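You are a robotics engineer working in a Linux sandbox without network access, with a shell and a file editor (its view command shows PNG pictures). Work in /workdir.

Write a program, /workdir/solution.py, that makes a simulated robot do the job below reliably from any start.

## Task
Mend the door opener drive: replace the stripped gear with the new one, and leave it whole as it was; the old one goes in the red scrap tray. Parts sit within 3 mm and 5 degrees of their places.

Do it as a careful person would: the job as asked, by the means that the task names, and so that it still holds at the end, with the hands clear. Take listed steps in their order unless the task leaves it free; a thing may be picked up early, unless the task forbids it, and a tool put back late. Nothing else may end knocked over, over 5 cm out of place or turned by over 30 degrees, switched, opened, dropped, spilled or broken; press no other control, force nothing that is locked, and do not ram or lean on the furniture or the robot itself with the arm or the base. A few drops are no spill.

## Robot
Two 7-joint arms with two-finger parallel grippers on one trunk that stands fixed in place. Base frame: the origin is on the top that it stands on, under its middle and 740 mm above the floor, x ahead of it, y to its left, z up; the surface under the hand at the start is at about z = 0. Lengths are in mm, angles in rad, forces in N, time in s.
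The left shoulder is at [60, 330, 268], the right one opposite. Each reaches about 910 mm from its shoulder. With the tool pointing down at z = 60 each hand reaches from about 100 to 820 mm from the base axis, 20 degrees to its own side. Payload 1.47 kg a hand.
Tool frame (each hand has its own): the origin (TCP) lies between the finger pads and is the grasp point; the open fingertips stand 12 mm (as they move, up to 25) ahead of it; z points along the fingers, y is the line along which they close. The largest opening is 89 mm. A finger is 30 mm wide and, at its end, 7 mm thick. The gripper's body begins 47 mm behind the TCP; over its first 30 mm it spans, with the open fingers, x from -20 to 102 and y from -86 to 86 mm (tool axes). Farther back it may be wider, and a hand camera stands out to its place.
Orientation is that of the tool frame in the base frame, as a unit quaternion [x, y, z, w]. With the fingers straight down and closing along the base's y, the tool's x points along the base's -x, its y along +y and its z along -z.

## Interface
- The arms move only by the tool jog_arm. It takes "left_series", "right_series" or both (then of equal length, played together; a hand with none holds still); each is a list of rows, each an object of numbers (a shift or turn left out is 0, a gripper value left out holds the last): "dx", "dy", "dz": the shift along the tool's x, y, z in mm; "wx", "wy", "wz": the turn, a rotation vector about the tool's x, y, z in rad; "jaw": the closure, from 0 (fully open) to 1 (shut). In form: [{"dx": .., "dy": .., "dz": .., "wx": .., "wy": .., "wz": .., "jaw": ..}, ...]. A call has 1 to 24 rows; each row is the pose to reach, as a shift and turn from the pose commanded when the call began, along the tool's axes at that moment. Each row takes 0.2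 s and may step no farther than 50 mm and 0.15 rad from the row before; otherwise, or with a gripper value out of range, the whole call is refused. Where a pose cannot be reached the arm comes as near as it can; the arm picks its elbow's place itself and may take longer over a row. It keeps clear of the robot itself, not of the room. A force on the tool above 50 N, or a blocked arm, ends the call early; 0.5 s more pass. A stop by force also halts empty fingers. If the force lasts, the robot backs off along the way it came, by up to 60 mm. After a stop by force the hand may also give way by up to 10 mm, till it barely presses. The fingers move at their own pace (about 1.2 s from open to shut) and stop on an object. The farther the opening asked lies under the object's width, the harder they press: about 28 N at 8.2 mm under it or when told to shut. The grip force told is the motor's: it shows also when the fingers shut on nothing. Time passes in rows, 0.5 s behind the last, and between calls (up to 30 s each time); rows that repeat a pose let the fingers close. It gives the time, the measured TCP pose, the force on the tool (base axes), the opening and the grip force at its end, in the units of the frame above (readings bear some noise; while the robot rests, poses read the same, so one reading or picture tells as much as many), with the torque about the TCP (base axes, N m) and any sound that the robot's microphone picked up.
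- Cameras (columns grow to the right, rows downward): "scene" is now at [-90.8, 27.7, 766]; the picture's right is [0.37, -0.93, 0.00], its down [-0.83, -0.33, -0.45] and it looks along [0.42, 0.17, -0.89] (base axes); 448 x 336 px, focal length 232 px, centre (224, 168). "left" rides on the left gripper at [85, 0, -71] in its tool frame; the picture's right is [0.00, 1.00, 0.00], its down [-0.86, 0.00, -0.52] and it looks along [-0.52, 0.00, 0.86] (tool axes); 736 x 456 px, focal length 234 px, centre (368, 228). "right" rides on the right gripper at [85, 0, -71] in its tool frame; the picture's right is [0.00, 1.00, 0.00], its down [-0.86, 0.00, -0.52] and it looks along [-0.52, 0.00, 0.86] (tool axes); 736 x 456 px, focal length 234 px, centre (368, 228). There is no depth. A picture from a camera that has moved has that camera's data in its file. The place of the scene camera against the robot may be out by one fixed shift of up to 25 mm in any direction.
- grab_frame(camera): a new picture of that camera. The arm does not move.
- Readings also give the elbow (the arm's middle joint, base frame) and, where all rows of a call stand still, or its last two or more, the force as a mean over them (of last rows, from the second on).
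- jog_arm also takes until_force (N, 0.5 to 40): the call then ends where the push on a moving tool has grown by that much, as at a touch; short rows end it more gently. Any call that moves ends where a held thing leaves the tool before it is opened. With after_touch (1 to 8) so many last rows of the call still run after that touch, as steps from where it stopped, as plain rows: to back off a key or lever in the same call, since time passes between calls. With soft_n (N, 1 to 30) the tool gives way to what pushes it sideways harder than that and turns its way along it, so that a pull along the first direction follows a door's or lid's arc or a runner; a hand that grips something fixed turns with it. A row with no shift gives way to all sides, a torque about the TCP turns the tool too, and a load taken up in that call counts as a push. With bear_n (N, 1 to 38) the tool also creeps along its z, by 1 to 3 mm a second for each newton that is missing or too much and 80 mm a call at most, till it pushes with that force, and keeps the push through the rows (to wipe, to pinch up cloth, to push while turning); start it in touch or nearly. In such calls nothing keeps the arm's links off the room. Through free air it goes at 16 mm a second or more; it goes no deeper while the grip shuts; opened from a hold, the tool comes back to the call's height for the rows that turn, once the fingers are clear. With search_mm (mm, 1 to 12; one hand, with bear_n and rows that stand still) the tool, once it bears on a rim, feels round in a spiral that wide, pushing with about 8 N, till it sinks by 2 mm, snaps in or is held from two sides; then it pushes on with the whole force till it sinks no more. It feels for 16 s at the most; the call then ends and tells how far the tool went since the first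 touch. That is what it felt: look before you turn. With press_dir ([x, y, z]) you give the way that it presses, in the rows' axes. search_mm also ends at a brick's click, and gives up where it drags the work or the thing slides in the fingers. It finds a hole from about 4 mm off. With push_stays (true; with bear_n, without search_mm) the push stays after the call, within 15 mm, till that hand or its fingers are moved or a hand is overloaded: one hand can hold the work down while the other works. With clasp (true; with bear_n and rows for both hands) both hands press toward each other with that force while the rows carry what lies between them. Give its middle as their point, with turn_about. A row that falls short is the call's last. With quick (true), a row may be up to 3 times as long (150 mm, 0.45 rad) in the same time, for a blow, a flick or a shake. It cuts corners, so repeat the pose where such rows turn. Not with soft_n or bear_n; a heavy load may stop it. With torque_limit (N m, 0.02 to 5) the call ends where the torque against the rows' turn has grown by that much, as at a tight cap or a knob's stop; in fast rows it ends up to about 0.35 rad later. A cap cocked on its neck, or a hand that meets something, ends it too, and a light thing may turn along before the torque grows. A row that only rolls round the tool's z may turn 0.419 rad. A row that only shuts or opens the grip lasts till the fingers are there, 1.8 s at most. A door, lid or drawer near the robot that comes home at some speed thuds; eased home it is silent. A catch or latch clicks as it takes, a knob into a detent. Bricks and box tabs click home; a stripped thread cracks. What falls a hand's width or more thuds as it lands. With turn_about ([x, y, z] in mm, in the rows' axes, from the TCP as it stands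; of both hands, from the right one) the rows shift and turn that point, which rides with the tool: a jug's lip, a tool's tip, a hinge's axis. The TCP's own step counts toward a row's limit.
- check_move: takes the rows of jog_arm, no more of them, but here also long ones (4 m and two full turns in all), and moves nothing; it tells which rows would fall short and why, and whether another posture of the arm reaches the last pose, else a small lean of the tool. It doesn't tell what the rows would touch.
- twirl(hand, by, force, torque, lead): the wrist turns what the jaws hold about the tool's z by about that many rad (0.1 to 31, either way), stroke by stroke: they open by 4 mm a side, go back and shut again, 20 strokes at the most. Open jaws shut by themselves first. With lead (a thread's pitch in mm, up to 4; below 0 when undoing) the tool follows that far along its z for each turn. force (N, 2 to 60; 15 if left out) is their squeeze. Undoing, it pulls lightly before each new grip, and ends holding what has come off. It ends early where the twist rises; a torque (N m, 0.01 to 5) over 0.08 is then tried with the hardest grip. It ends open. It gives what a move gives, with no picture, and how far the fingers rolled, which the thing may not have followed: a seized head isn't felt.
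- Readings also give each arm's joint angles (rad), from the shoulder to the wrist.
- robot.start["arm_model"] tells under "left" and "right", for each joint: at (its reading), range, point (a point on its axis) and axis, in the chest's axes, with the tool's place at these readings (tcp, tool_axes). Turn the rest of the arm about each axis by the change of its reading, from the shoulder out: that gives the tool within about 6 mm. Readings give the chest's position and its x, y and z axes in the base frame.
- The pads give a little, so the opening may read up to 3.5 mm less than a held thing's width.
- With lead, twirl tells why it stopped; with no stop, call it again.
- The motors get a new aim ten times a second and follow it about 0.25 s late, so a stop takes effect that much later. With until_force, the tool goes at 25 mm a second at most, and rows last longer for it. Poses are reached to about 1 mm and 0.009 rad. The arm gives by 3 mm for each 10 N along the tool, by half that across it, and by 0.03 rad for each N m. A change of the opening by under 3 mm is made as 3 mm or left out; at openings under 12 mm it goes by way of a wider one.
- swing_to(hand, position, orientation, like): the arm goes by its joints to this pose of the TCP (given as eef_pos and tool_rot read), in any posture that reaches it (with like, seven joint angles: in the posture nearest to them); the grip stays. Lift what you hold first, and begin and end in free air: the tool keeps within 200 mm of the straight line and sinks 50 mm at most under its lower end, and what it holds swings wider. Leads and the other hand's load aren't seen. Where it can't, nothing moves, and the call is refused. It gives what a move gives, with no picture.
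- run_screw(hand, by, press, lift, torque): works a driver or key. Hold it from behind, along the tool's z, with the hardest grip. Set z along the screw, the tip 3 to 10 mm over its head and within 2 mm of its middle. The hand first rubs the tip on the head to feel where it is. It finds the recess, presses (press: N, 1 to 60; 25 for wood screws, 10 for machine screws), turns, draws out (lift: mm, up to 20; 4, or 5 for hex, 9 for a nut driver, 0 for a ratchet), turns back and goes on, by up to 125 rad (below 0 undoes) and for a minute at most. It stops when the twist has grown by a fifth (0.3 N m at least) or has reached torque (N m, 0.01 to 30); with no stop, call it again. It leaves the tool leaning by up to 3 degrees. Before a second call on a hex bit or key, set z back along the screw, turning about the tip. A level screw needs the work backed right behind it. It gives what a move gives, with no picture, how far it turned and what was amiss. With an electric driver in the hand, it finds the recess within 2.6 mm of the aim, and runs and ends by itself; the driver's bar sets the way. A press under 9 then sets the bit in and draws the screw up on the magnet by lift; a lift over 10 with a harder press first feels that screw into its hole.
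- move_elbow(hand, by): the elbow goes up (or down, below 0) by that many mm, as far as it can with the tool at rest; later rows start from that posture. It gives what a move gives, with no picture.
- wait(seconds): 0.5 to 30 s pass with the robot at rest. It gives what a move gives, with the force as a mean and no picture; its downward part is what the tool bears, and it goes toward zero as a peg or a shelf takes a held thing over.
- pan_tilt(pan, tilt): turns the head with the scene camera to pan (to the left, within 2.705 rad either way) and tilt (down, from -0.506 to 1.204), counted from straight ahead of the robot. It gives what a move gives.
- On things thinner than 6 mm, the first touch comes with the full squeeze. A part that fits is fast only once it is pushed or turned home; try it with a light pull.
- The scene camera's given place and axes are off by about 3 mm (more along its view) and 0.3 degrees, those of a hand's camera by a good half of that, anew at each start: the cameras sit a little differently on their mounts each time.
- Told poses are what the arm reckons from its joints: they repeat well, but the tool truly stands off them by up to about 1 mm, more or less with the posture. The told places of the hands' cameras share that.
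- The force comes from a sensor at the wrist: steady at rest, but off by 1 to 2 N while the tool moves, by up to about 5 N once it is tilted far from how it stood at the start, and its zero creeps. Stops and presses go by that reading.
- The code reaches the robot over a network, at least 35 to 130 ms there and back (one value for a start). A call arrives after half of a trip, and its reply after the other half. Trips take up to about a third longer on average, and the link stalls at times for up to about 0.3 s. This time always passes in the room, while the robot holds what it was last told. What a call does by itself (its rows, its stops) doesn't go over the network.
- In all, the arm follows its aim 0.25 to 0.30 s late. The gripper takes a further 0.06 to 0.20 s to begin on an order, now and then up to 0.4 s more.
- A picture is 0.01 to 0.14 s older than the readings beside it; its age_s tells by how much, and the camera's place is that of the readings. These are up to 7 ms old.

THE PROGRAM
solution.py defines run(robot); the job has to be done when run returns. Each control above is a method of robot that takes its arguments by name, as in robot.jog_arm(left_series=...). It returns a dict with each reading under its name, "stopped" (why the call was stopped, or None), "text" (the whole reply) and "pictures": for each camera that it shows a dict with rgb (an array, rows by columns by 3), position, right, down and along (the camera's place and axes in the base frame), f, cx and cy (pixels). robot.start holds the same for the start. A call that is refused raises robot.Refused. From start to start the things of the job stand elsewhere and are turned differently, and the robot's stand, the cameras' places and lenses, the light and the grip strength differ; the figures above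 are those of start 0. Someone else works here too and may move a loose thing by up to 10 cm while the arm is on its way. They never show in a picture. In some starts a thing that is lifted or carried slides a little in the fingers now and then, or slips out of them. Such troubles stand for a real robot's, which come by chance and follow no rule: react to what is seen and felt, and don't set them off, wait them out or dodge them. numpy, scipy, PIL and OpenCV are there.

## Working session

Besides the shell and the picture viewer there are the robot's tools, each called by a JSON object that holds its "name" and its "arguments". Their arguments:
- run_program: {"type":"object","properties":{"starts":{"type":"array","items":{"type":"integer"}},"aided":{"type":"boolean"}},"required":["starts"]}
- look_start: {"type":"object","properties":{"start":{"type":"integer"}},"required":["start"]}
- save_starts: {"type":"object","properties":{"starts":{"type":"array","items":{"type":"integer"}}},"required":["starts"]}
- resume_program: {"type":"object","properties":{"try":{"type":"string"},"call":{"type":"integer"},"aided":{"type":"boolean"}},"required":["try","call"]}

Start 0 reads:
t: 0.0
left_eef_pos: [366.8, 505.1, 322.7]
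left_tool_rot: [0.0, 1.0, 0.0, 0.001]
left_wrist_force: [0.0, 0.0, 0.0]
left_torque: [0.0, 0.0, 0.0]
left_grip_width: 88.8
left_finger_force: 0.0
left_joint angles: [-0.899, -0.452, 0.3, 2.183, 0.133, 1.395, 2.492]
left_elbow: [19.8, 254.9, 553.0]
right_eef_pos: [462.4, 6.5, 344.8]
right_tool_rot: [-0.001, 1.0, -0.001, 0.0]
right_wrist_force: [0.0, 0.0, 0.0]
right_torque: [0.0, 0.0, 0.0]
right_grip_width: 88.8
right_finger_force: 0.0
right_joint angles: [0.552, 0.169, 0.164, 1.503, -0.028, 1.475, -2.426]
right_elbow: [141.1, -270.0, 548.1]
chest position: [0.2, -0.1, 268.1]
chest axes: [[1.0, -0.0002, 0.0], [0.0002, 1.0, 0.0], [0.0, 0.0, 1.0]]
head pan, tilt: [0.38, 1.098]
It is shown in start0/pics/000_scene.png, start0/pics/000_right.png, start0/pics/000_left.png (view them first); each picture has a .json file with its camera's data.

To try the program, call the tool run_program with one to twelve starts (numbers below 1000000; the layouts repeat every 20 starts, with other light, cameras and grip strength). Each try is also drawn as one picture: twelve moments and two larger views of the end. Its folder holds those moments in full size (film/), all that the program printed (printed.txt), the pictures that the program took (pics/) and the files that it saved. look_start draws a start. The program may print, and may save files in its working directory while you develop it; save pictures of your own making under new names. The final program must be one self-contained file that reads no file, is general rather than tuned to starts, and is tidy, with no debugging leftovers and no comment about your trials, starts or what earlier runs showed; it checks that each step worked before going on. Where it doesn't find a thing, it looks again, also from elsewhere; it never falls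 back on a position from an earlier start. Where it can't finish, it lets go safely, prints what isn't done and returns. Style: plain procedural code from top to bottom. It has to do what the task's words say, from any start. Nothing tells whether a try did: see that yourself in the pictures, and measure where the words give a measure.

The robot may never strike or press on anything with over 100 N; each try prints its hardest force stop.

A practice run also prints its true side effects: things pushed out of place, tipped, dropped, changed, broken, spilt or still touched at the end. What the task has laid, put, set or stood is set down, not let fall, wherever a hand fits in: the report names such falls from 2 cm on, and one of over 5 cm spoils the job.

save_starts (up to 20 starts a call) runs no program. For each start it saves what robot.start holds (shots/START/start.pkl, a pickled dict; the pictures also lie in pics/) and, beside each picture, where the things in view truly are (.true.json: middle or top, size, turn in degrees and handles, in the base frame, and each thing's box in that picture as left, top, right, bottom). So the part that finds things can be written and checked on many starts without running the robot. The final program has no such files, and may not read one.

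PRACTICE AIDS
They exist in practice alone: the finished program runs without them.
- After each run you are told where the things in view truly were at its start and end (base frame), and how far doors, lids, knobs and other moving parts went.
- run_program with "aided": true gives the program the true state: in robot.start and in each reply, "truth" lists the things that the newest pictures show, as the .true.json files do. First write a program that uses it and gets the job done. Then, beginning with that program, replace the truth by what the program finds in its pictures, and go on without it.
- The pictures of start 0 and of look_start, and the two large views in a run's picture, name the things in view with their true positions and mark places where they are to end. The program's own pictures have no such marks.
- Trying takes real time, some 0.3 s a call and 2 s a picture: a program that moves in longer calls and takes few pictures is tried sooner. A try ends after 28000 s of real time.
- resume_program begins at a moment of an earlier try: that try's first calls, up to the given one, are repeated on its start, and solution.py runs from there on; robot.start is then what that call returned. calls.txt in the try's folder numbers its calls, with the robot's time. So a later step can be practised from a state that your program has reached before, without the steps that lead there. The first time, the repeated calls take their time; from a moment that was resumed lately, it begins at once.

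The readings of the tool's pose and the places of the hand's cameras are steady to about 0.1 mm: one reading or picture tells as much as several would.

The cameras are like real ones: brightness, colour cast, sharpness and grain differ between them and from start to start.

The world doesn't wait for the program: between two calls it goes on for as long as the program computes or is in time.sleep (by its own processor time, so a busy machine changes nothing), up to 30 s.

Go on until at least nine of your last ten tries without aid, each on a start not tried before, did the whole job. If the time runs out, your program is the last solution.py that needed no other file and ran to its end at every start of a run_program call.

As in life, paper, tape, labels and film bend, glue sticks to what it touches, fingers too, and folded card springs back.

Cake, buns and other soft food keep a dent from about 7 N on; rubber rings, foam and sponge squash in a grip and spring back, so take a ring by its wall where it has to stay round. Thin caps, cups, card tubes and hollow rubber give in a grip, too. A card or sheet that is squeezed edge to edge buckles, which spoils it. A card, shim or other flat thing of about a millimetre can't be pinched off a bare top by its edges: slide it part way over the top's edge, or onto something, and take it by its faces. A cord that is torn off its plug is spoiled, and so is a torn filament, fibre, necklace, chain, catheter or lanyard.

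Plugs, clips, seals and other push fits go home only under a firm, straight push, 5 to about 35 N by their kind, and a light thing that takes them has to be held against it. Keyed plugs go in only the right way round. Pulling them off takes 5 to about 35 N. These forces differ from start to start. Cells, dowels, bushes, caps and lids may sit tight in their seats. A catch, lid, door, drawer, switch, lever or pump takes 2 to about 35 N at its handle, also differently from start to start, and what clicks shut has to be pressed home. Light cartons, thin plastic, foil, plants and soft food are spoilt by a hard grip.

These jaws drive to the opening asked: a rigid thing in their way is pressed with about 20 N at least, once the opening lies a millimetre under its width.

```bash
cd /workdir; ls -laR . | head -50; cat start0/pics/*.json; nproc; free -g; python3 -c "import cv2, scipy, numpy; print(cv2.__version__, scipy.__version__, numpy.__version__)"
```

```text
.:
total 16
drwxr-xr-x  4 agent agent 4096 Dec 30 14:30 .
drwxr-xr-x 22 root  root  4096 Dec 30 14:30 ..
drwxr-xr-x  2 agent agent 4096 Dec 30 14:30 pics
drwxr-xr-x  3 agent agent 4096 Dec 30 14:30 start0

./pics:
total 8
drwxr-xr-x 2 agent agent 4096 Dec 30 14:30 .
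drwxr-xr-x 4 agent agent 4096 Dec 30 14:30 ..

./start0:
total 12
drwxr-xr-x 3 agent agent 4096 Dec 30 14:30 .
drwxr-xr-x 4 agent agent 4096 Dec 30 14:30 ..
drwxr-xr-x 2 agent agent 4096 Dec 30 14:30 pics

./start0/pics:
total 1184
drwxr-xr-x 2 agent agent   4096 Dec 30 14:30 .
drwxr-xr-x 3 agent agent   4096 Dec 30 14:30 ..
-rw-r--r-- 1 agent agent    194 Jan  1  1970 000_left.json
-rw-r--r-- 1 agent agent 457168 Jan  1  1970 000_left.png
-rw-r--r-- 1 agent agent    192 Jan  1  1970 000_right.json
-rw-r--r-- 1 agent agent 485542 Jan  1  1970 000_right.png
-rw-r--r-- 1 agent agent    194 Jan  1  1970 000_scene.json
-rw-r--r-- 1 agent agent 242271 Jan  1  1970 000_scene.png
{"position": [281.1, 504.7, 394.2], "right": [-0.0005, 1.0, -0.0019], "down": [0.8558, 0.0014, 0.5173], "along": [0.5173, -0.0013, -0.8558], "f": 233.7, "cx": 368.0, "cy": 228.0, "age_s": 0.033}{"position": [376.7, 6.1, 415.8], "right": [-0.0018, 1.0, -0.0031], "down": [0.8564, 0.0032, 0.5163], "along": [0.5163, -0.0018, -0.8564], "f": 233.7, "cx": 368.0, "cy": 228.0, "age_s": 0.024}{"position": [-90.8, 27.7, 766.0], "right": [0.3707, -0.9288, 0.0], "down": [-0.8271, -0.3301, -0.4549], "along": [0.4225, 0.1686, -0.8905], "f": 232.5, "cx": 224.0, "cy": 168.0, "age_s": 0.053}2
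               total        used        free      shared  buff/cache   available
Mem:               3           0           3           0           0           3
Swap:              0           0           0
4.12.0 1.16.1 2.3.5
```

View /workdir/start0/pics/000_scene.png

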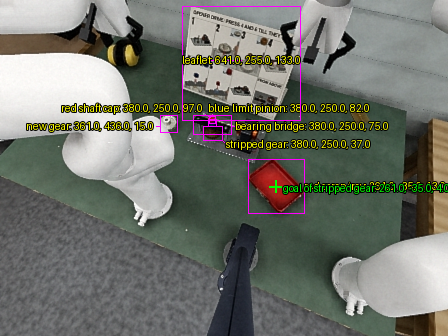

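View /workdir/start0/pics/000_right.png

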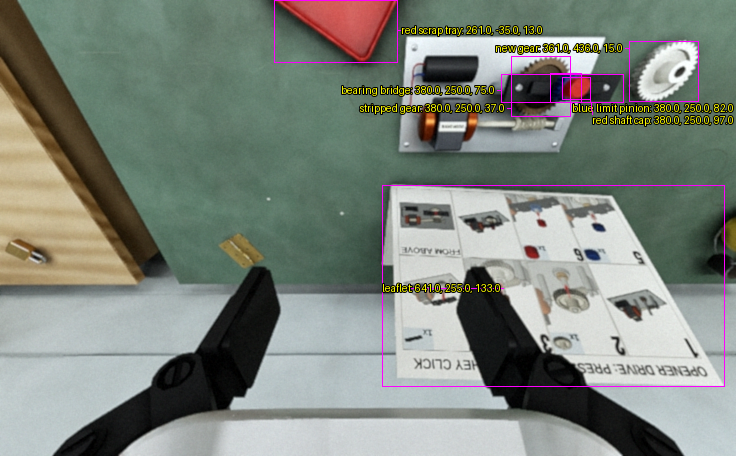

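View /workdir/start0/pics/000_left.png

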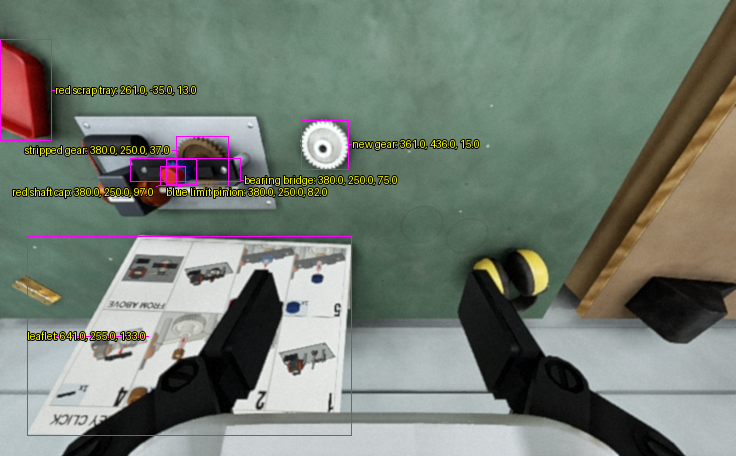

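{"name": "save_starts", "arguments": {"starts": [0,1,2,3,4,5,6,7,8,9,10,11,12,13,14,15,16,17,18,19]}}

```text
shots/0: start.pkl, pics/000_scene.true.json, pics/000_right.true.json, pics/000_left.true.json
shots/1: start.pkl, pics/000_scene.true.json, pics/000_right.true.json, pics/000_left.true.json
shots/2: start.pkl, pics/000_scene.true.json, pics/000_right.true.json, pics/000_left.true.json
shots/3: start.pkl, pics/000_scene.true.json, pics/000_right.true.json, pics/000_left.true.json
shots/4: start.pkl, pics/000_scene.true.json, pics/000_right.true.json, pics/000_left.true.json
shots/5: start.pkl, pics/000_scene.true.json, pics/000_right.true.json, pics/000_left.true.json
shots/6: start.pkl, pics/000_scene.true.json, pics/000_right.true.json, pics/000_left.true.json
shots/7: start.pkl, pics/000_scene.true.json, pics/000_right.true.json, pics/000_left.true.json
shots/8: start.pkl, pics/000_scene.true.json, pics/000_right.true.json, pics/000_left.true.json
shots/9: start.pkl, pics/000_scene.true.json, pics/000_right.true.json, pics/000_left.true.json
shots/10: start.pkl, pics/000_scene.true.json, pics/000_right.true.json, pics/000_left.true.json
shots/11: start.pkl, pics/000_scene.true.json, pics/000_right.true.json, pics/000_left.true.json
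shots/12: start.pkl, pics/000_scene.true.json, pics/000_right.true.json, pics/000_left.true.json
shots/13: start.pkl, pics/000_scene.true.json, pics/000_right.true.json, pics/000_left.true.json
shots/14: start.pkl, pics/000_scene.true.json, pics/000_right.true.json, pics/000_left.true.json
shots/15: start.pkl, pics/000_scene.true.json, pics/000_right.true.json, pics/000_left.true.json
shots/16: start.pkl, pics/000_scene.true.json, pics/000_right.true.json, pics/000_left.true.json
shots/17: start.pkl, pics/000_scene.true.json, pics/000_right.true.json, pics/000_left.true.json
shots/18: start.pkl, pics/000_scene.true.json, pics/000_right.true.json, pics/000_left.true.json
shots/19: start.pkl, pics/000_scene.true.json, pics/000_right.true.json, pics/000_left.true.json
```

```bash
cd /workdir; ls shots/0 shots/0/pics; cat shots/0/pics/000_right.true.json; echo; python3 -c "
import pickle
d=pickle.load(open('shots/0/start.pkl','rb'))
for k,v in d.items():
    if k=='pictures':
        for c,p in v.items(): print(c,{a:(b if a!='rgb' else b.shape) for a,b in p.items()})
    else: print(k,':',v)
"
```

```text
shots/0:
pics
start.pkl

shots/0/pics:
000_left.json
000_left.png
000_left.true.json
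000_right.json
000_right.png
000_right.true.json
000_scene.json
000_scene.png
000_scene.true.json
{"time_s": 0.0, "things": [{"name": "new gear", "centre": [361.0, 436.0, 15.0], "size": [71.0, 71.0, 30.0], "yaw": 72.0, "tilt": 0, "foot_top_z": [0.0, 30.0], "box": [629, 41, 698, 101]}, {"name": "blue limit pinion", "centre": [380.0, 250.0, 82.0], "size": [30.0, 30.0, 14.0], "yaw": -90.0, "tilt": 0, "foot_top_z": [75.0, 89.0], "box": [550, 73, 581, 102]}, {"name": "bearing bridge", "centre": [380.0, 250.0, 75.0], "size": [136.0, 30.0, 20.0], "yaw": -90.0, "tilt": 0, "foot_top_z": [65.0, 85.0], "box": [501, 74, 623, 102]}, {"name": "red shaft cap", "centre": [380.0, 250.0, 97.0], "size": [21.0, 21.0, 15.0], "yaw": -90.0, "tilt": 0, "foot_top_z": [89.0, 104.0], "box": [562, 77, 590, 99]}, {"name": "stripped gear", "centre": [380.0, 250.0, 37.0], "size": [71.0, 71.0, 30.0], "yaw": -90.0, "tilt": 0, "foot_top_z": [22.0, 52.0], "box": [511, 56, 570, 116]}, {"name": "scrap tray", "top": [261.0, -35.0, 4.0], "size": [154.0, 114.0], "yaw": -121.0}, {"name": "red scrap tray", "centre": [261.0, -35.0, 13.0], "size": [160.0, 120.0, 25.0], "yaw": -121.0, "tilt": 0, "foot_top_z": [0.0, 25.0], "box": [274, 0, 397, 62]}, {"name": "leaflet", "centre": [641.0, 255.0, 133.0], "size": [420.0, 193.0, 265.0], "yaw": -93.0, "tilt": 0, "foot_top_z": [0.0, 265.0], "box": [382, 185, 724, 386]}]}
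stopped : None
text : t: 0.0
left_eef_pos: [366.8, 505.1, 322.7]
left_tool_rot: [0.0, 1.0, 0.0, 0.001]
left_wrist_force: [0.0, 0.0, 0.0]
left_torque: [0.0, 0.0, 0.0]
left_grip_width: 88.8
left_finger_force: 0.0
left_joint angles: [-0.899, -0.452, 0.3, 2.183, 0.133, 1.395, 2.492]
left_elbow: [19.8, 254.9, 553.0]
right_eef_pos: [462.4, 6.5, 344.8]
right_tool_rot: [-0.001, 1.0, -0.001, 0.0]
right_wrist_force: [0.0, 0.0, 0.0]
right_torque: [0.0, 0.0, 0.0]
right_grip_width: 88.8
right_finger_force: 0.0
right_joint angles: [0.552, 0.169, 0.164, 1.503, -0.028, 1.475, -2.426]
right_elbow: [141.1, -270.0, 548.1]
chest position: [0.2, -0.1, 268.1]
chest axes: [[1.0, -0.0002, 0.0], [0.0002, 1.0, 0.0], [0.0, 0.0, 1.0]]
head pan, tilt: [0.38, 1.098]
t : 0.0
left_eef_pos : [366.8, 505.1, 322.7]
left_tool_rot : [0.0, 1.0, 0.0, 0.001]
left_wrist_force : [0.0, 0.0, 0.0]
left_torque : [0.0, 0.0, 0.0]
left_grip_width : 88.8
left_finger_force : 0.0
left_joint angles : [-0.899, -0.452, 0.3, 2.183, 0.133, 1.395, 2.492]
left_elbow : [19.8, 254.9, 553.0]
right_eef_pos : [462.4, 6.5, 344.8]
right_tool_rot : [-0.001, 1.0, -0.001, 0.0]
right_wrist_force : [0.0, 0.0, 0.0]
right_torque : [0.0, 0.0, 0.0]
right_grip_width : 88.8
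right_finger_force : 0.0
right_joint angles : [0.552, 0.169, 0.164, 1.503, -0.028, 1.475, -2.426]
right_elbow : [141.1, -270.0, 548.1]
chest position : [0.2, -0.1, 268.1]
chest axes : [[1.0, -0.0002, 0.0], [0.0002, 1.0, 0.0], [0.0, 0.0, 1.0]]
head pan, tilt : [0.38, 1.098]
scene {'position': array([-90.8,  27.7, 766. ]), 'right': array([ 0.3707, -0.9288,  0.    ]), 'down': array([-0.8271, -0.3301, -0.4549]), 'along': array([ 0.4225,  0.1686, -0.8905]), 'f': 232.5, 'cx': 224.0, 'cy': 168.0, 'age_s': 0.053, 'rgb': (336, 448, 3)}
right {'position': array([376.7,   6.1, 415.8]), 'right': array([-0.0018,  1.    , -0.0031]), 'down': array([0.8564, 0.0032, 0.5163]), 'along': array([ 0.5163, -0.0018, -0.8564]), 'f': 233.7, 'cx': 368.0, 'cy': 228.0, 'age_s': 0.024, 'rgb': (456, 736, 3)}
left {'position': array([281.1, 504.7, 394.2]), 'right': array([-5.0e-04,  1.0e+00, -1.9e-03]), 'down': array([0.8558, 0.0014, 0.5173]), 'along': array([ 0.5173, -0.0013, -0.8558]), 'f': 233.7, 'cx': 368.0, 'cy': 228.0, 'age_s': 0.033, 'rgb': (456, 736, 3)}
arm_model : {'left': {'at': [-0.8985, -0.45274, 0.30037, 2.18253, 0.13282, 1.39487, 2.49216], 'range': [[-3.05433, 3.05433], [-2.02458, 2.05949], [-3.05433, 3.05433], [-0.05236, 3.15905], [-3.05433, 3.05433], [-1.65806, 3.10669], [-3.05433, 3.05433]], 'point': [[60.0, 330.0, 0.0], [60.0, 330.0, 0.0], [-19.8, 229.7, 263.5], [20.4, 255.3, 285.5], [305.8, 459.4, 301.4], [305.8, 459.4, 301.4], [366.4, 505.4, 204.4]], 'axis': [[0.0, 0.0, -1.0], [-0.7823, 0.6229, 0.0], [0.2724, 0.3422, -0.8993], [-0.5816, 0.8031, 0.1294], [-0.784, -0.5958, 0.1744], [-0.6052, 0.7961, -0.001], [-0.0012, 0.0004, 1.0]], 'slides': [False, False, False, False, False, False, False], 'tcp': [366.5, 505.3, 54.6], 'tool_axes': [[-1.0, -0.0007, -0.0012], [-0.0007, 1.0, -0.0004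], [0.0012, -0.0004, -1.0]]}, 'right': {'at': [0.5524, 0.1686, 0.16389, 1.50238, -0.02862, 1.47411, -2.42671], 'range': [[-3.05433, 3.05433], [-2.02458, 2.05949], [-3.05433, 3.05433], [-0.05236, 3.15905], [-3.05433, 3.05433], [-1.65806, 3.10669], [-3.05433, 3.05433]], 'point': [[60.0, -330.0, 0.0], [60.0, -330.0, 0.0], [101.8, -304.2, 288.9], [140.8, -270.1, 280.2], [404.9, -42.9, 323.8], [404.9, -42.9, 323.8], [462.2, 6.9, 226.7]], 'axis': [[0.0, 0.0, 1.0], [-0.5247, 0.8513, 0.0], [0.1428, 0.088, 0.9858], [-0.6546, 0.7555, 0.0274], [0.7504, 0.6538, -0.0977], [-0.657, 0.7539, -0.0012], [-0.0001, -0.0016, -1.0]], 'slides': [False, False, False, False, False, False, False], 'tcp': [462.2, 6.7, 76.9], 'tool_axes': [[-1.0, -0.002, 0.0001], [-0.002, 1.0, -0.0016], [-0.0001, -0.0016, -1.0]]}}
```

```bash
cd /workdir; python3 -c "
import json,glob,pickle
for s in range(20):
    seen={}
    for c in ['scene','left','right']:
        d=json.load(open(f'shots/{s}/pics/000_{c}.true.json'))
        items=d if isinstance(d,list) else d.get('things',d)
        for it in items:
            seen[it['name']]=it
    st=pickle.load(open(f'shots/{s}/start.pkl','rb'))
    print('==',s, st['left_eef_pos'], st['right_eef_pos'])
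    for n,it in seen.items(): print('  ',{k:v for k,v in it.items() if k!='box'})
"
```

```text
== 0 [366.8, 505.1, 322.7] [462.4, 6.5, 344.8]
   {'name': 'new gear', 'centre': [361.0, 436.0, 15.0], 'size': [71.0, 71.0, 30.0], 'yaw': 72.0, 'tilt': 0, 'foot_top_z': [0.0, 30.0]}
   {'name': 'blue limit pinion', 'centre': [380.0, 250.0, 82.0], 'size': [30.0, 30.0, 14.0], 'yaw': -90.0, 'tilt': 0, 'foot_top_z': [75.0, 89.0]}
   {'name': 'bearing bridge', 'centre': [380.0, 250.0, 75.0], 'size': [136.0, 30.0, 20.0], 'yaw': -90.0, 'tilt': 0, 'foot_top_z': [65.0, 85.0]}
   {'name': 'red shaft cap', 'centre': [380.0, 250.0, 97.0], 'size': [21.0, 21.0, 15.0], 'yaw': -90.0, 'tilt': 0, 'foot_top_z': [89.0, 104.0]}
   {'name': 'stripped gear', 'centre': [380.0, 250.0, 37.0], 'size': [71.0, 71.0, 30.0], 'yaw': -90.0, 'tilt': 0, 'foot_top_z': [22.0, 52.0]}
   {'name': 'scrap tray', 'top': [261.0, -35.0, 4.0], 'size': [154.0, 114.0], 'yaw': -121.0}
   {'name': 'red scrap tray', 'centre': [261.0, -35.0, 13.0], 'size': [160.0, 120.0, 25.0], 'yaw': -121.0, 'tilt': 0, 'foot_top_z': [0.0, 25.0]}
   {'name': 'leaflet', 'centre': [641.0, 255.0, 133.0], 'size': [420.0, 193.0, 265.0], 'yaw': -93.0, 'tilt': 0, 'foot_top_z': [0.0, 265.0]}
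== 1 [347.7, 179.4, 349.2] [408.4, -217.9, 311.5]
   {'name': 'new gear', 'centre': [423.0, 243.0, 15.0], 'size': [71.0, 71.0, 30.0], 'yaw': -30.0, 'tilt': 0, 'foot_top_z': [0.0, 30.0]}
   {'name': 'blue limit pinion', 'centre': [380.0, 0.0, 82.0], 'size': [30.0, 30.0, 14.0], 'yaw': -90.0, 'tilt': 0, 'foot_top_z': [75.0, 89.0]}
   {'name': 'bearing bridge', 'centre': [380.0, 0.0, 75.0], 'size': [136.0, 30.0, 20.0], 'yaw': -90.0, 'tilt': 0, 'foot_top_z': [65.0, 85.0]}
   {'name': 'red shaft cap', 'centre': [380.0, 0.0, 97.0], 'size': [21.0, 21.0, 15.0], 'yaw': -90.0, 'tilt': 0, 'foot_top_z': [89.0, 104.0]}
   {'name': 'stripped gear', 'centre': [380.0, 0.0, 37.0], 'size': [71.0, 71.0, 30.0], 'yaw': -90.0, 'tilt': 0, 'foot_top_z': [22.0, 52.0]}
   {'name': 'scrap tray', 'top': [227.0, -231.0, 4.0], 'size': [154.0, 114.0], 'yaw': -76.0}
   {'name': 'red scrap tray', 'centre': [227.0, -231.0, 13.0], 'size': [160.0, 120.0, 25.0], 'yaw': -76.0, 'tilt': 0, 'foot_top_z': [0.0, 25.0]}
   {'name': 'leaflet', 'centre': [617.0, 37.0, 133.0], 'size': [420.0, 193.0, 265.0], 'yaw': -88.0, 'tilt': 0, 'foot_top_z': [0.0, 265.0]}
== 2 [392.8, 506.8, 282.2] [384.0, 77.1, 305.1]
   {'name': 'new gear', 'centre': [306.0, 555.0, 15.0], 'size': [71.0, 71.0, 30.0], 'yaw': -43.0, 'tilt': 0, 'foot_top_z': [0.0, 30.0]}
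   {'name': 'blue limit pinion', 'centre': [280.0, 300.0, 82.0], 'size': [30.0, 30.0, 14.0], 'yaw': -90.0, 'tilt': 0, 'foot_top_z': [75.0, 89.0]}
   {'name': 'bearing bridge', 'centre': [280.0, 300.0, 75.0], 'size': [136.0, 30.0, 20.0], 'yaw': -90.0, 'tilt': 0, 'foot_top_z': [65.0, 85.0]}
   {'name': 'red shaft cap', 'centre': [280.0, 300.0, 97.0], 'size': [21.0, 21.0, 15.0], 'yaw': -90.0, 'tilt': 0, 'foot_top_z': [89.0, 104.0]}
   {'name': 'stripped gear', 'centre': [280.0, 300.0, 37.0], 'size': [71.0, 71.0, 30.0], 'yaw': -90.0, 'tilt': 0, 'foot_top_z': [22.0, 52.0]}
   {'name': 'scrap tray', 'top': [330.0, -58.0, 4.0], 'size': [154.0, 114.0], 'yaw': -124.0}
   {'name': 'leaflet', 'centre': [511.0, 302.0, 133.0], 'size': [420.0, 193.0, 265.0], 'yaw': -83.0, 'tilt': 0, 'foot_top_z': [0.0, 265.0]}
   {'name': 'red scrap tray', 'centre': [330.0, -58.0, 13.0], 'size': [160.0, 120.0, 25.0], 'yaw': -124.0, 'tilt': 0, 'foot_top_z': [0.0, 25.0]}
   {'name': 'ear defenders', 'centre': [550.0, 850.0, 41.0], 'size': [126.0, 191.0, 82.0], 'yaw': -70.0, 'tilt': 0, 'foot_top_z': [0.0, 82.0], 'handles': [[634.0, 881.0, 17.0]]}
== 3 [383.2, 479.8, 293.2] [386.4, 67.1, 358.0]
   {'name': 'new gear', 'centre': [338.0, 488.0, 15.0], 'size': [71.0, 71.0, 30.0], 'yaw': -161.0, 'tilt': 0, 'foot_top_z': [0.0, 30.0]}
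   {'name': 'blue limit pinion', 'centre': [380.0, 300.0, 82.0], 'size': [30.0, 30.0, 14.0], 'yaw': -90.0, 'tilt': 0, 'foot_top_z': [75.0, 89.0]}
   {'name': 'bearing bridge', 'centre': [380.0, 300.0, 75.0], 'size': [136.0, 30.0, 20.0], 'yaw': -90.0, 'tilt': 0, 'foot_top_z': [65.0, 85.0]}
   {'name': 'red shaft cap', 'centre': [380.0, 300.0, 97.0], 'size': [21.0, 21.0, 15.0], 'yaw': -90.0, 'tilt': 0, 'foot_top_z': [89.0, 104.0]}
   {'name': 'stripped gear', 'centre': [380.0, 300.0, 37.0], 'size': [71.0, 71.0, 30.0], 'yaw': -90.0, 'tilt': 0, 'foot_top_z': [22.0, 52.0]}
   {'name': 'scrap tray', 'top': [434.0, -49.0, 4.0], 'size': [154.0, 114.0], 'yaw': -110.0}
   {'name': 'leaflet', 'centre': [595.0, 318.0, 133.0], 'size': [420.0, 193.0, 265.0], 'yaw': -91.0, 'tilt': 0, 'foot_top_z': [0.0, 265.0]}
   {'name': 'red scrap tray', 'centre': [434.0, -49.0, 13.0], 'size': [160.0, 120.0, 25.0], 'yaw': -110.0, 'tilt': 0, 'foot_top_z': [0.0, 25.0]}
== 4 [380.6, 263.2, 350.3] [385.3, -68.3, 362.5]
   {'name': 'new gear', 'centre': [181.0, 217.0, 15.0], 'size': [71.0, 71.0, 30.0], 'yaw': 52.0, 'tilt': 0, 'foot_top_z': [0.0, 30.0]}
   {'name': 'blue limit pinion', 'centre': [330.0, 150.0, 82.0], 'size': [30.0, 30.0, 14.0], 'yaw': -90.0, 'tilt': 0, 'foot_top_z': [75.0, 89.0]}
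   {'name': 'bearing bridge', 'centre': [330.0, 150.0, 75.0], 'size': [136.0, 30.0, 20.0], 'yaw': -90.0, 'tilt': 0, 'foot_top_z': [65.0, 85.0]}
   {'name': 'red shaft cap', 'centre': [330.0, 150.0, 97.0], 'size': [21.0, 21.0, 15.0], 'yaw': -90.0, 'tilt': 0, 'foot_top_z': [89.0, 104.0]}
   {'name': 'stripped gear', 'centre': [330.0, 150.0, 37.0], 'size': [71.0, 71.0, 30.0], 'yaw': -90.0, 'tilt': 0, 'foot_top_z': [22.0, 52.0]}
   {'name': 'scrap tray', 'top': [343.0, -215.0, 4.0], 'size': [154.0, 114.0], 'yaw': -111.0}
   {'name': 'leaflet', 'centre': [548.0, 83.0, 133.0], 'size': [420.0, 193.0, 265.0], 'yaw': -90.0, 'tilt': 0, 'foot_top_z': [0.0, 265.0]}
   {'name': 'red scrap tray', 'centre': [343.0, -215.0, 13.0], 'size': [160.0, 120.0, 25.0], 'yaw': -111.0, 'tilt': 0, 'foot_top_z': [0.0, 25.0]}
== 5 [348.4, 178.6, 347.3] [382.5, -83.5, 291.5]
   {'name': 'new gear', 'centre': [351.0, 359.0, 15.0], 'size': [71.0, 71.0, 30.0], 'yaw': -125.0, 'tilt': 0, 'foot_top_z': [0.0, 30.0]}
   {'name': 'blue limit pinion', 'centre': [330.0, 50.0, 82.0], 'size': [30.0, 30.0, 14.0], 'yaw': -90.0, 'tilt': 0, 'foot_top_z': [75.0, 89.0]}
   {'name': 'bearing bridge', 'centre': [330.0, 50.0, 75.0], 'size': [136.0, 30.0, 20.0], 'yaw': -90.0, 'tilt': 0, 'foot_top_z': [65.0, 85.0]}
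   {'name': 'red shaft cap', 'centre': [330.0, 50.0, 97.0], 'size': [21.0, 21.0, 15.0], 'yaw': -90.0, 'tilt': 0, 'foot_top_z': [89.0, 104.0]}
   {'name': 'stripped gear', 'centre': [330.0, 50.0, 37.0], 'size': [71.0, 71.0, 30.0], 'yaw': -90.0, 'tilt': 0, 'foot_top_z': [22.0, 52.0]}
   {'name': 'scrap tray', 'top': [335.0, -312.0, 4.0], 'size': [154.0, 114.0], 'yaw': -56.0}
   {'name': 'leaflet', 'centre': [536.0, 170.0, 133.0], 'size': [420.0, 193.0, 265.0], 'yaw': -87.0, 'tilt': 0, 'foot_top_z': [0.0, 265.0]}
   {'name': 'red scrap tray', 'centre': [335.0, -312.0, 13.0], 'size': [160.0, 120.0, 25.0], 'yaw': -56.0, 'tilt': 0, 'foot_top_z': [0.0, 25.0]}
== 6 [429.9, 170.9, 298.3] [418.9, -198.3, 294.4]
   {'name': 'new gear', 'centre': [489.0, 219.0, 15.0], 'size': [71.0, 71.0, 30.0], 'yaw': -77.0, 'tilt': 0, 'foot_top_z': [0.0, 30.0]}
   {'name': 'blue limit pinion', 'centre': [380.0, 0.0, 82.0], 'size': [30.0, 30.0, 14.0], 'yaw': -90.0, 'tilt': 0, 'foot_top_z': [75.0, 89.0]}
   {'name': 'bearing bridge', 'centre': [380.0, 0.0, 75.0], 'size': [136.0, 30.0, 20.0], 'yaw': -90.0, 'tilt': 0, 'foot_top_z': [65.0, 85.0]}
   {'name': 'red shaft cap', 'centre': [380.0, 0.0, 97.0], 'size': [21.0, 21.0, 15.0], 'yaw': -90.0, 'tilt': 0, 'foot_top_z': [89.0, 104.0]}
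   {'name': 'stripped gear', 'centre': [380.0, 0.0, 37.0], 'size': [71.0, 71.0, 30.0], 'yaw': -90.0, 'tilt': 0, 'foot_top_z': [22.0, 52.0]}
   {'name': 'scrap tray', 'top': [228.0, -202.0, 4.0], 'size': [154.0, 114.0], 'yaw': -70.0}
   {'name': 'leaflet', 'centre': [656.0, -75.0, 133.0], 'size': [420.0, 193.0, 265.0], 'yaw': -90.0, 'tilt': 0, 'foot_top_z': [0.0, 265.0]}
   {'name': 'red scrap tray', 'centre': [228.0, -202.0, 13.0], 'size': [160.0, 120.0, 25.0], 'yaw': -70.0, 'tilt': 0, 'foot_top_z': [0.0, 25.0]}
== 7 [373.3, 119.3, 375.2] [430.6, -168.7, 304.3]
   {'name': 'new gear', 'centre': [425.0, 261.0, 15.0], 'size': [71.0, 71.0, 30.0], 'yaw': -15.0, 'tilt': 0, 'foot_top_z': [0.0, 30.0]}
   {'name': 'blue limit pinion', 'centre': [380.0, 0.0, 82.0], 'size': [30.0, 30.0, 14.0], 'yaw': -90.0, 'tilt': 0, 'foot_top_z': [75.0, 89.0]}
   {'name': 'bearing bridge', 'centre': [380.0, 0.0, 75.0], 'size': [136.0, 30.0, 20.0], 'yaw': -90.0, 'tilt': 0, 'foot_top_z': [65.0, 85.0]}
   {'name': 'red shaft cap', 'centre': [380.0, 0.0, 97.0], 'size': [21.0, 21.0, 15.0], 'yaw': -90.0, 'tilt': 0, 'foot_top_z': [89.0, 104.0]}
   {'name': 'stripped gear', 'centre': [380.0, 0.0, 37.0], 'size': [71.0, 71.0, 30.0], 'yaw': -90.0, 'tilt': 0, 'foot_top_z': [22.0, 52.0]}
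   {'name': 'scrap tray', 'top': [186.0, -196.0, 4.0], 'size': [154.0, 114.0], 'yaw': -107.0}
   {'name': 'leaflet', 'centre': [606.0, 67.0, 133.0], 'size': [420.0, 193.0, 265.0], 'yaw': -89.0, 'tilt': 0, 'foot_top_z': [0.0, 265.0]}
   {'name': 'red scrap tray', 'centre': [186.0, -196.0, 13.0], 'size': [160.0, 120.0, 25.0], 'yaw': -107.0, 'tilt': 0, 'foot_top_z': [0.0, 25.0]}
== 8 [346.8, 181.2, 371.3] [377.6, -103.0, 385.6]
   {'name': 'new gear', 'centre': [446.0, 272.0, 15.0], 'size': [71.0, 71.0, 30.0], 'yaw': -134.0, 'tilt': 0, 'foot_top_z': [0.0, 30.0]}
   {'name': 'blue limit pinion', 'centre': [380.0, 100.0, 82.0], 'size': [30.0, 30.0, 14.0], 'yaw': -90.0, 'tilt': 0, 'foot_top_z': [75.0, 89.0]}
   {'name': 'bearing bridge', 'centre': [380.0, 100.0, 75.0], 'size': [136.0, 30.0, 20.0], 'yaw': -90.0, 'tilt': 0, 'foot_top_z': [65.0, 85.0]}
   {'name': 'red shaft cap', 'centre': [380.0, 100.0, 97.0], 'size': [21.0, 21.0, 15.0], 'yaw': -90.0, 'tilt': 0, 'foot_top_z': [89.0, 104.0]}
   {'name': 'stripped gear', 'centre': [380.0, 100.0, 37.0], 'size': [71.0, 71.0, 30.0], 'yaw': -90.0, 'tilt': 0, 'foot_top_z': [22.0, 52.0]}
   {'name': 'scrap tray', 'top': [335.0, -248.0, 4.0], 'size': [154.0, 114.0], 'yaw': -114.0}
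   {'name': 'red scrap tray', 'centre': [335.0, -248.0, 13.0], 'size': [160.0, 120.0, 25.0], 'yaw': -114.0, 'tilt': 0, 'foot_top_z': [0.0, 25.0]}
   {'name': 'leaflet', 'centre': [659.0, 122.0, 133.0], 'size': [420.0, 193.0, 265.0], 'yaw': -88.0, 'tilt': 0, 'foot_top_z': [0.0, 265.0]}
== 9 [416.2, 487.4, 292.8] [317.1, 45.5, 368.3]
   {'name': 'new gear', 'centre': [303.0, 529.0, 15.0], 'size': [71.0, 71.0, 30.0], 'yaw': -7.0, 'tilt': 0, 'foot_top_z': [0.0, 30.0]}
   {'name': 'blue limit pinion', 'centre': [330.0, 300.0, 82.0], 'size': [30.0, 30.0, 14.0], 'yaw': -90.0, 'tilt': 0, 'foot_top_z': [75.0, 89.0]}
   {'name': 'bearing bridge', 'centre': [330.0, 300.0, 75.0], 'size': [136.0, 30.0, 20.0], 'yaw': -90.0, 'tilt': 0, 'foot_top_z': [65.0, 85.0]}
   {'name': 'red shaft cap', 'centre': [330.0, 300.0, 97.0], 'size': [21.0, 21.0, 15.0], 'yaw': -90.0, 'tilt': 0, 'foot_top_z': [89.0, 104.0]}
   {'name': 'stripped gear', 'centre': [330.0, 300.0, 37.0], 'size': [71.0, 71.0, 30.0], 'yaw': -90.0, 'tilt': 0, 'foot_top_z': [22.0, 52.0]}
   {'name': 'scrap tray', 'top': [177.0, -9.0, 4.0], 'size': [154.0, 114.0], 'yaw': -76.0}
   {'name': 'leaflet', 'centre': [595.0, 320.0, 133.0], 'size': [420.0, 193.0, 265.0], 'yaw': -92.0, 'tilt': 0, 'foot_top_z': [0.0, 265.0]}
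   {'name': 'red scrap tray', 'centre': [177.0, -9.0, 13.0], 'size': [160.0, 120.0, 25.0], 'yaw': -76.0, 'tilt': 0, 'foot_top_z': [0.0, 25.0]}
== 10 [327.7, 421.6, 359.6] [385.9, 65.3, 329.7]
   {'name': 'new gear', 'centre': [325.0, 491.0, 15.0], 'size': [71.0, 71.0, 30.0], 'yaw': 89.0, 'tilt': 0, 'foot_top_z': [0.0, 30.0]}
   {'name': 'blue limit pinion', 'centre': [330.0, 300.0, 82.0], 'size': [30.0, 30.0, 14.0], 'yaw': -90.0, 'tilt': 0, 'foot_top_z': [75.0, 89.0]}
   {'name': 'bearing bridge', 'centre': [330.0, 300.0, 75.0], 'size': [136.0, 30.0, 20.0], 'yaw': -90.0, 'tilt': 0, 'foot_top_z': [65.0, 85.0]}
   {'name': 'red shaft cap', 'centre': [330.0, 300.0, 97.0], 'size': [21.0, 21.0, 15.0], 'yaw': -90.0, 'tilt': 0, 'foot_top_z': [89.0, 104.0]}
   {'name': 'stripped gear', 'centre': [330.0, 300.0, 37.0], 'size': [71.0, 71.0, 30.0], 'yaw': -90.0, 'tilt': 0, 'foot_top_z': [22.0, 52.0]}
   {'name': 'scrap tray', 'top': [228.0, 10.0, 4.0], 'size': [154.0, 114.0], 'yaw': -121.0}
   {'name': 'red scrap tray', 'centre': [228.0, 10.0, 13.0], 'size': [160.0, 120.0, 25.0], 'yaw': -121.0, 'tilt': 0, 'foot_top_z': [0.0, 25.0]}
   {'name': 'leaflet', 'centre': [615.0, 392.0, 133.0], 'size': [420.0, 193.0, 265.0], 'yaw': -93.0, 'tilt': 0, 'foot_top_z': [0.0, 265.0]}
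== 11 [360.0, 154.6, 325.1] [360.7, -152.8, 323.8]
   {'name': 'new gear', 'centre': [287.0, 279.0, 15.0], 'size': [71.0, 71.0, 30.0], 'yaw': 67.0, 'tilt': 0, 'foot_top_z': [0.0, 30.0]}
   {'name': 'blue limit pinion', 'centre': [330.0, 50.0, 82.0], 'size': [30.0, 30.0, 14.0], 'yaw': -90.0, 'tilt': 0, 'foot_top_z': [75.0, 89.0]}
   {'name': 'bearing bridge', 'centre': [330.0, 50.0, 75.0], 'size': [136.0, 30.0, 20.0], 'yaw': -90.0, 'tilt': 0, 'foot_top_z': [65.0, 85.0]}
   {'name': 'red shaft cap', 'centre': [330.0, 50.0, 97.0], 'size': [21.0, 21.0, 15.0], 'yaw': -90.0, 'tilt': 0, 'foot_top_z': [89.0, 104.0]}
   {'name': 'stripped gear', 'centre': [330.0, 50.0, 37.0], 'size': [71.0, 71.0, 30.0], 'yaw': -90.0, 'tilt': 0, 'foot_top_z': [22.0, 52.0]}
   {'name': 'scrap tray', 'top': [235.0, -246.0, 4.0], 'size': [154.0, 114.0], 'yaw': -102.0}
   {'name': 'red scrap tray', 'centre': [235.0, -246.0, 13.0], 'size': [160.0, 120.0, 25.0], 'yaw': -102.0, 'tilt': 0, 'foot_top_z': [0.0, 25.0]}
   {'name': 'leaflet', 'centre': [607.0, 45.0, 133.0], 'size': [420.0, 193.0, 265.0], 'yaw': -88.0, 'tilt': 0, 'foot_top_z': [0.0, 265.0]}
== 12 [374.7, 475.1, 377.5] [461.9, 28.1, 353.6]
   {'name': 'new gear', 'centre': [336.0, 473.0, 15.0], 'size': [71.0, 71.0, 30.0], 'yaw': -109.0, 'tilt': 0, 'foot_top_z': [0.0, 30.0]}
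   {'name': 'blue limit pinion', 'centre': [330.0, 300.0, 82.0], 'size': [30.0, 30.0, 14.0], 'yaw': -90.0, 'tilt': 0, 'foot_top_z': [75.0, 89.0]}
   {'name': 'bearing bridge', 'centre': [330.0, 300.0, 75.0], 'size': [136.0, 30.0, 20.0], 'yaw': -90.0, 'tilt': 0, 'foot_top_z': [65.0, 85.0]}
   {'name': 'red shaft cap', 'centre': [330.0, 300.0, 97.0], 'size': [21.0, 21.0, 15.0], 'yaw': -90.0, 'tilt': 0, 'foot_top_z': [89.0, 104.0]}
   {'name': 'stripped gear', 'centre': [330.0, 300.0, 37.0], 'size': [71.0, 71.0, 30.0], 'yaw': -90.0, 'tilt': 0, 'foot_top_z': [22.0, 52.0]}
   {'name': 'scrap tray', 'top': [197.0, -7.0, 4.0], 'size': [154.0, 114.0], 'yaw': -53.0}
   {'name': 'leaflet', 'centre': [614.0, 403.0, 133.0], 'size': [420.0, 193.0, 265.0], 'yaw': -91.0, 'tilt': 0, 'foot_top_z': [0.0, 265.0]}
   {'name': 'red scrap tray', 'centre': [197.0, -7.0, 13.0], 'size': [160.0, 120.0, 25.0], 'yaw': -53.0, 'tilt': 0, 'foot_top_z': [0.0, 25.0]}
== 13 [346.8, 457.1, 366.5] [316.5, 47.4, 367.9]
   {'name': 'new gear', 'centre': [182.0, 203.0, 15.0], 'size': [71.0, 71.0, 30.0], 'yaw': 171.0, 'tilt': 0, 'foot_top_z': [0.0, 30.0]}
   {'name': 'blue limit pinion', 'centre': [330.0, 200.0, 82.0], 'size': [30.0, 30.0, 14.0], 'yaw': -90.0, 'tilt': 0, 'foot_top_z': [75.0, 89.0]}
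   {'name': 'bearing bridge', 'centre': [330.0, 200.0, 75.0], 'size': [136.0, 30.0, 20.0], 'yaw': -90.0, 'tilt': 0, 'foot_top_z': [65.0, 85.0]}
   {'name': 'red shaft cap', 'centre': [330.0, 200.0, 97.0], 'size': [21.0, 21.0, 15.0], 'yaw': -90.0, 'tilt': 0, 'foot_top_z': [89.0, 104.0]}
   {'name': 'stripped gear', 'centre': [330.0, 200.0, 37.0], 'size': [71.0, 71.0, 30.0], 'yaw': -90.0, 'tilt': 0, 'foot_top_z': [22.0, 52.0]}
   {'name': 'scrap tray', 'top': [169.0, 1.0, 4.0], 'size': [154.0, 114.0], 'yaw': -67.0}
   {'name': 'red scrap tray', 'centre': [169.0, 1.0, 13.0], 'size': [160.0, 120.0, 25.0], 'yaw': -67.0, 'tilt': 0, 'foot_top_z': [0.0, 25.0]}
   {'name': 'leaflet', 'centre': [589.0, 119.0, 133.0], 'size': [420.0, 193.0, 265.0], 'yaw': -88.0, 'tilt': 0, 'foot_top_z': [0.0, 265.0]}
== 14 [356.4, 161.5, 327.4] [369.4, -129.5, 319.0]
   {'name': 'new gear', 'centre': [259.0, 227.0, 15.0], 'size': [71.0, 71.0, 30.0], 'yaw': 30.0, 'tilt': 0, 'foot_top_z': [0.0, 30.0]}
   {'name': 'blue limit pinion', 'centre': [330.0, 50.0, 82.0], 'size': [30.0, 30.0, 14.0], 'yaw': -90.0, 'tilt': 0, 'foot_top_z': [75.0, 89.0]}
   {'name': 'bearing bridge', 'centre': [330.0, 50.0, 75.0], 'size': [136.0, 30.0, 20.0], 'yaw': -90.0, 'tilt': 0, 'foot_top_z': [65.0, 85.0]}
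   {'name': 'red shaft cap', 'centre': [330.0, 50.0, 97.0], 'size': [21.0, 21.0, 15.0], 'yaw': -90.0, 'tilt': 0, 'foot_top_z': [89.0, 104.0]}
   {'name': 'stripped gear', 'centre': [330.0, 50.0, 37.0], 'size': [71.0, 71.0, 30.0], 'yaw': -90.0, 'tilt': 0, 'foot_top_z': [22.0, 52.0]}
   {'name': 'scrap tray', 'top': [247.0, -243.0, 4.0], 'size': [154.0, 114.0], 'yaw': -113.0}
   {'name': 'leaflet', 'centre': [598.0, -1.0, 133.0], 'size': [420.0, 193.0, 265.0], 'yaw': -92.0, 'tilt': 0, 'foot_top_z': [0.0, 265.0]}
   {'name': 'red scrap tray', 'centre': [247.0, -243.0, 13.0], 'size': [160.0, 120.0, 25.0], 'yaw': -113.0, 'tilt': 0, 'foot_top_z': [0.0, 25.0]}
== 15 [365.4, 140.7, 349.9] [358.3, -157.3, 356.7]
   {'name': 'new gear', 'centre': [469.0, 255.0, 15.0], 'size': [71.0, 71.0, 30.0], 'yaw': -111.0, 'tilt': 0, 'foot_top_z': [0.0, 30.0]}
   {'name': 'blue limit pinion', 'centre': [380.0, 0.0, 82.0], 'size': [30.0, 30.0, 14.0], 'yaw': -90.0, 'tilt': 0, 'foot_top_z': [75.0, 89.0]}
   {'name': 'bearing bridge', 'centre': [380.0, 0.0, 75.0], 'size': [136.0, 30.0, 20.0], 'yaw': -90.0, 'tilt': 0, 'foot_top_z': [65.0, 85.0]}
   {'name': 'red shaft cap', 'centre': [380.0, 0.0, 97.0], 'size': [21.0, 21.0, 15.0], 'yaw': -90.0, 'tilt': 0, 'foot_top_z': [89.0, 104.0]}
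   {'name': 'stripped gear', 'centre': [380.0, 0.0, 37.0], 'size': [71.0, 71.0, 30.0], 'yaw': -90.0, 'tilt': 0, 'foot_top_z': [22.0, 52.0]}
   {'name': 'scrap tray', 'top': [261.0, -323.0, 4.0], 'size': [154.0, 114.0], 'yaw': -71.0}
   {'name': 'leaflet', 'centre': [654.0, 72.0, 133.0], 'size': [420.0, 193.0, 265.0], 'yaw': -93.0, 'tilt': 0, 'foot_top_z': [0.0, 265.0]}
   {'name': 'red scrap tray', 'centre': [261.0, -323.0, 13.0], 'size': [160.0, 120.0, 25.0], 'yaw': -71.0, 'tilt': 0, 'foot_top_z': [0.0, 25.0]}
== 16 [419.9, 390.0, 303.9] [381.5, -88.4, 357.0]
   {'name': 'new gear', 'centre': [426.0, 309.0, 15.0], 'size': [71.0, 71.0, 30.0], 'yaw': -20.0, 'tilt': 0, 'foot_top_z': [0.0, 30.0]}
   {'name': 'blue limit pinion', 'centre': [380.0, 100.0, 82.0], 'size': [30.0, 30.0, 14.0], 'yaw': -90.0, 'tilt': 0, 'foot_top_z': [75.0, 89.0]}
   {'name': 'bearing bridge', 'centre': [380.0, 100.0, 75.0], 'size': [136.0, 30.0, 20.0], 'yaw': -90.0, 'tilt': 0, 'foot_top_z': [65.0, 85.0]}
   {'name': 'red shaft cap', 'centre': [380.0, 100.0, 97.0], 'size': [21.0, 21.0, 15.0], 'yaw': -90.0, 'tilt': 0, 'foot_top_z': [89.0, 104.0]}
   {'name': 'stripped gear', 'centre': [380.0, 100.0, 37.0], 'size': [71.0, 71.0, 30.0], 'yaw': -90.0, 'tilt': 0, 'foot_top_z': [22.0, 52.0]}
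   {'name': 'scrap tray', 'top': [179.0, -88.0, 4.0], 'size': [154.0, 114.0], 'yaw': -122.0}
   {'name': 'leaflet', 'centre': [648.0, 170.0, 133.0], 'size': [420.0, 193.0, 265.0], 'yaw': -89.0, 'tilt': 0, 'foot_top_z': [0.0, 265.0]}
   {'name': 'red scrap tray', 'centre': [179.0, -88.0, 13.0], 'size': [160.0, 120.0, 25.0], 'yaw': -122.0, 'tilt': 0, 'foot_top_z': [0.0, 25.0]}
   {'name': 'ear defenders', 'centre': [650.0, 650.0, 41.0], 'size': [126.0, 191.0, 82.0], 'yaw': -70.0, 'tilt': 0, 'foot_top_z': [0.0, 82.0], 'handles': [[734.0, 681.0, 17.0]]}
== 17 [405.2, 494.7, 341.5] [389.0, 43.7, 337.7]
   {'name': 'new gear', 'centre': [415.0, 517.0, 15.0], 'size': [71.0, 71.0, 30.0], 'yaw': 76.0, 'tilt': 0, 'foot_top_z': [0.0, 30.0]}
   {'name': 'blue limit pinion', 'centre': [380.0, 200.0, 82.0], 'size': [30.0, 30.0, 14.0], 'yaw': -90.0, 'tilt': 0, 'foot_top_z': [75.0, 89.0]}
   {'name': 'bearing bridge', 'centre': [380.0, 200.0, 75.0], 'size': [136.0, 30.0, 20.0], 'yaw': -90.0, 'tilt': 0, 'foot_top_z': [65.0, 85.0]}
   {'name': 'red shaft cap', 'centre': [380.0, 200.0, 97.0], 'size': [21.0, 21.0, 15.0], 'yaw': -90.0, 'tilt': 0, 'foot_top_z': [89.0, 104.0]}
   {'name': 'stripped gear', 'centre': [380.0, 200.0, 37.0], 'size': [71.0, 71.0, 30.0], 'yaw': -90.0, 'tilt': 0, 'foot_top_z': [22.0, 52.0]}
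   {'name': 'scrap tray', 'top': [220.0, -37.0, 4.0], 'size': [154.0, 114.0], 'yaw': -69.0}
   {'name': 'leaflet', 'centre': [625.0, 211.0, 133.0], 'size': [420.0, 193.0, 265.0], 'yaw': -78.0, 'tilt': 0, 'foot_top_z': [0.0, 265.0]}
   {'name': 'red scrap tray', 'centre': [220.0, -37.0, 13.0], 'size': [160.0, 120.0, 25.0], 'yaw': -69.0, 'tilt': 0, 'foot_top_z': [0.0, 25.0]}
   {'name': 'ear defenders', 'centre': [650.0, 750.0, 41.0], 'size': [126.0, 191.0, 82.0], 'yaw': -70.0, 'tilt': 0, 'foot_top_z': [0.0, 82.0], 'handles': [[735.0, 781.0, 17.0]]}
== 18 [426.1, 329.7, 292.0] [390.1, -32.6, 318.8]
   {'name': 'new gear', 'centre': [214.0, 49.0, 15.0], 'size': [71.0, 71.0, 30.0], 'yaw': 126.0, 'tilt': 0, 'foot_top_z': [0.0, 30.0]}
   {'name': 'blue limit pinion', 'centre': [330.0, 150.0, 82.0], 'size': [30.0, 30.0, 14.0], 'yaw': -90.0, 'tilt': 0, 'foot_top_z': [75.0, 89.0]}
   {'name': 'bearing bridge', 'centre': [330.0, 150.0, 75.0], 'size': [136.0, 30.0, 20.0], 'yaw': -90.0, 'tilt': 0, 'foot_top_z': [65.0, 85.0]}
   {'name': 'red shaft cap', 'centre': [330.0, 150.0, 97.0], 'size': [21.0, 21.0, 15.0], 'yaw': -90.0, 'tilt': 0, 'foot_top_z': [89.0, 104.0]}
   {'name': 'stripped gear', 'centre': [330.0, 150.0, 37.0], 'size': [71.0, 71.0, 30.0], 'yaw': -90.0, 'tilt': 0, 'foot_top_z': [22.0, 52.0]}
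   {'name': 'scrap tray', 'top': [333.0, -171.0, 4.0], 'size': [154.0, 114.0], 'yaw': -55.0}
   {'name': 'leaflet', 'centre': [559.0, 222.0, 133.0], 'size': [420.0, 193.0, 265.0], 'yaw': -81.0, 'tilt': 0, 'foot_top_z': [0.0, 265.0]}
   {'name': 'red scrap tray', 'centre': [333.0, -171.0, 13.0], 'size': [160.0, 120.0, 25.0], 'yaw': -55.0, 'tilt': 0, 'foot_top_z': [0.0, 25.0]}
== 19 [338.7, 195.9, 375.0] [377.1, -105.2, 386.6]
   {'name': 'new gear', 'centre': [212.0, 244.0, 15.0], 'size': [71.0, 71.0, 30.0], 'yaw': 102.0, 'tilt': 0, 'foot_top_z': [0.0, 30.0]}
   {'name': 'blue limit pinion', 'centre': [380.0, 100.0, 82.0], 'size': [30.0, 30.0, 14.0], 'yaw': -90.0, 'tilt': 0, 'foot_top_z': [75.0, 89.0]}
   {'name': 'bearing bridge', 'centre': [380.0, 100.0, 75.0], 'size': [136.0, 30.0, 20.0], 'yaw': -90.0, 'tilt': 0, 'foot_top_z': [65.0, 85.0]}
   {'name': 'red shaft cap', 'centre': [380.0, 100.0, 97.0], 'size': [21.0, 21.0, 15.0], 'yaw': -90.0, 'tilt': 0, 'foot_top_z': [89.0, 104.0]}
   {'name': 'stripped gear', 'centre': [380.0, 100.0, 37.0], 'size': [71.0, 71.0, 30.0], 'yaw': -90.0, 'tilt': 0, 'foot_top_z': [22.0, 52.0]}
   {'name': 'scrap tray', 'top': [273.0, -198.0, 4.0], 'size': [154.0, 114.0], 'yaw': -99.0}
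   {'name': 'red scrap tray', 'centre': [273.0, -198.0, 13.0], 'size': [160.0, 120.0, 25.0], 'yaw': -99.0, 'tilt': 0, 'foot_top_z': [0.0, 25.0]}
   {'name': 'leaflet', 'centre': [649.0, 159.0, 133.0], 'size': [420.0, 193.0, 265.0], 'yaw': -93.0, 'tilt': 0, 'foot_top_z': [0.0, 265.0]}
```

```bash
cd /workdir; mkdir -p tmp; python3 -c "
from PIL import Image
import numpy as np
for cam,(w,h),cols in [('scene',(448,336),4),('left',(736,456),3),('right',(736,456),3)]:
    for part,rng in enumerate([range(0,12),range(12,20)] if cam!='scene' else [range(20)]):
        rng=list(rng)
        rows=(len(rng)+cols-1)//cols
        M=Image.new('RGB',(w*cols,h*rows))
        for i,s in enumerate(rng):
            M.paste(Image.open(f'shots/{s}/pics/000_{cam}.png'),((i%cols)*w,(i//cols)*h))
        M.save(f'tmp/all_{cam}_{part}.png')
"
```

```text
(no output)
```

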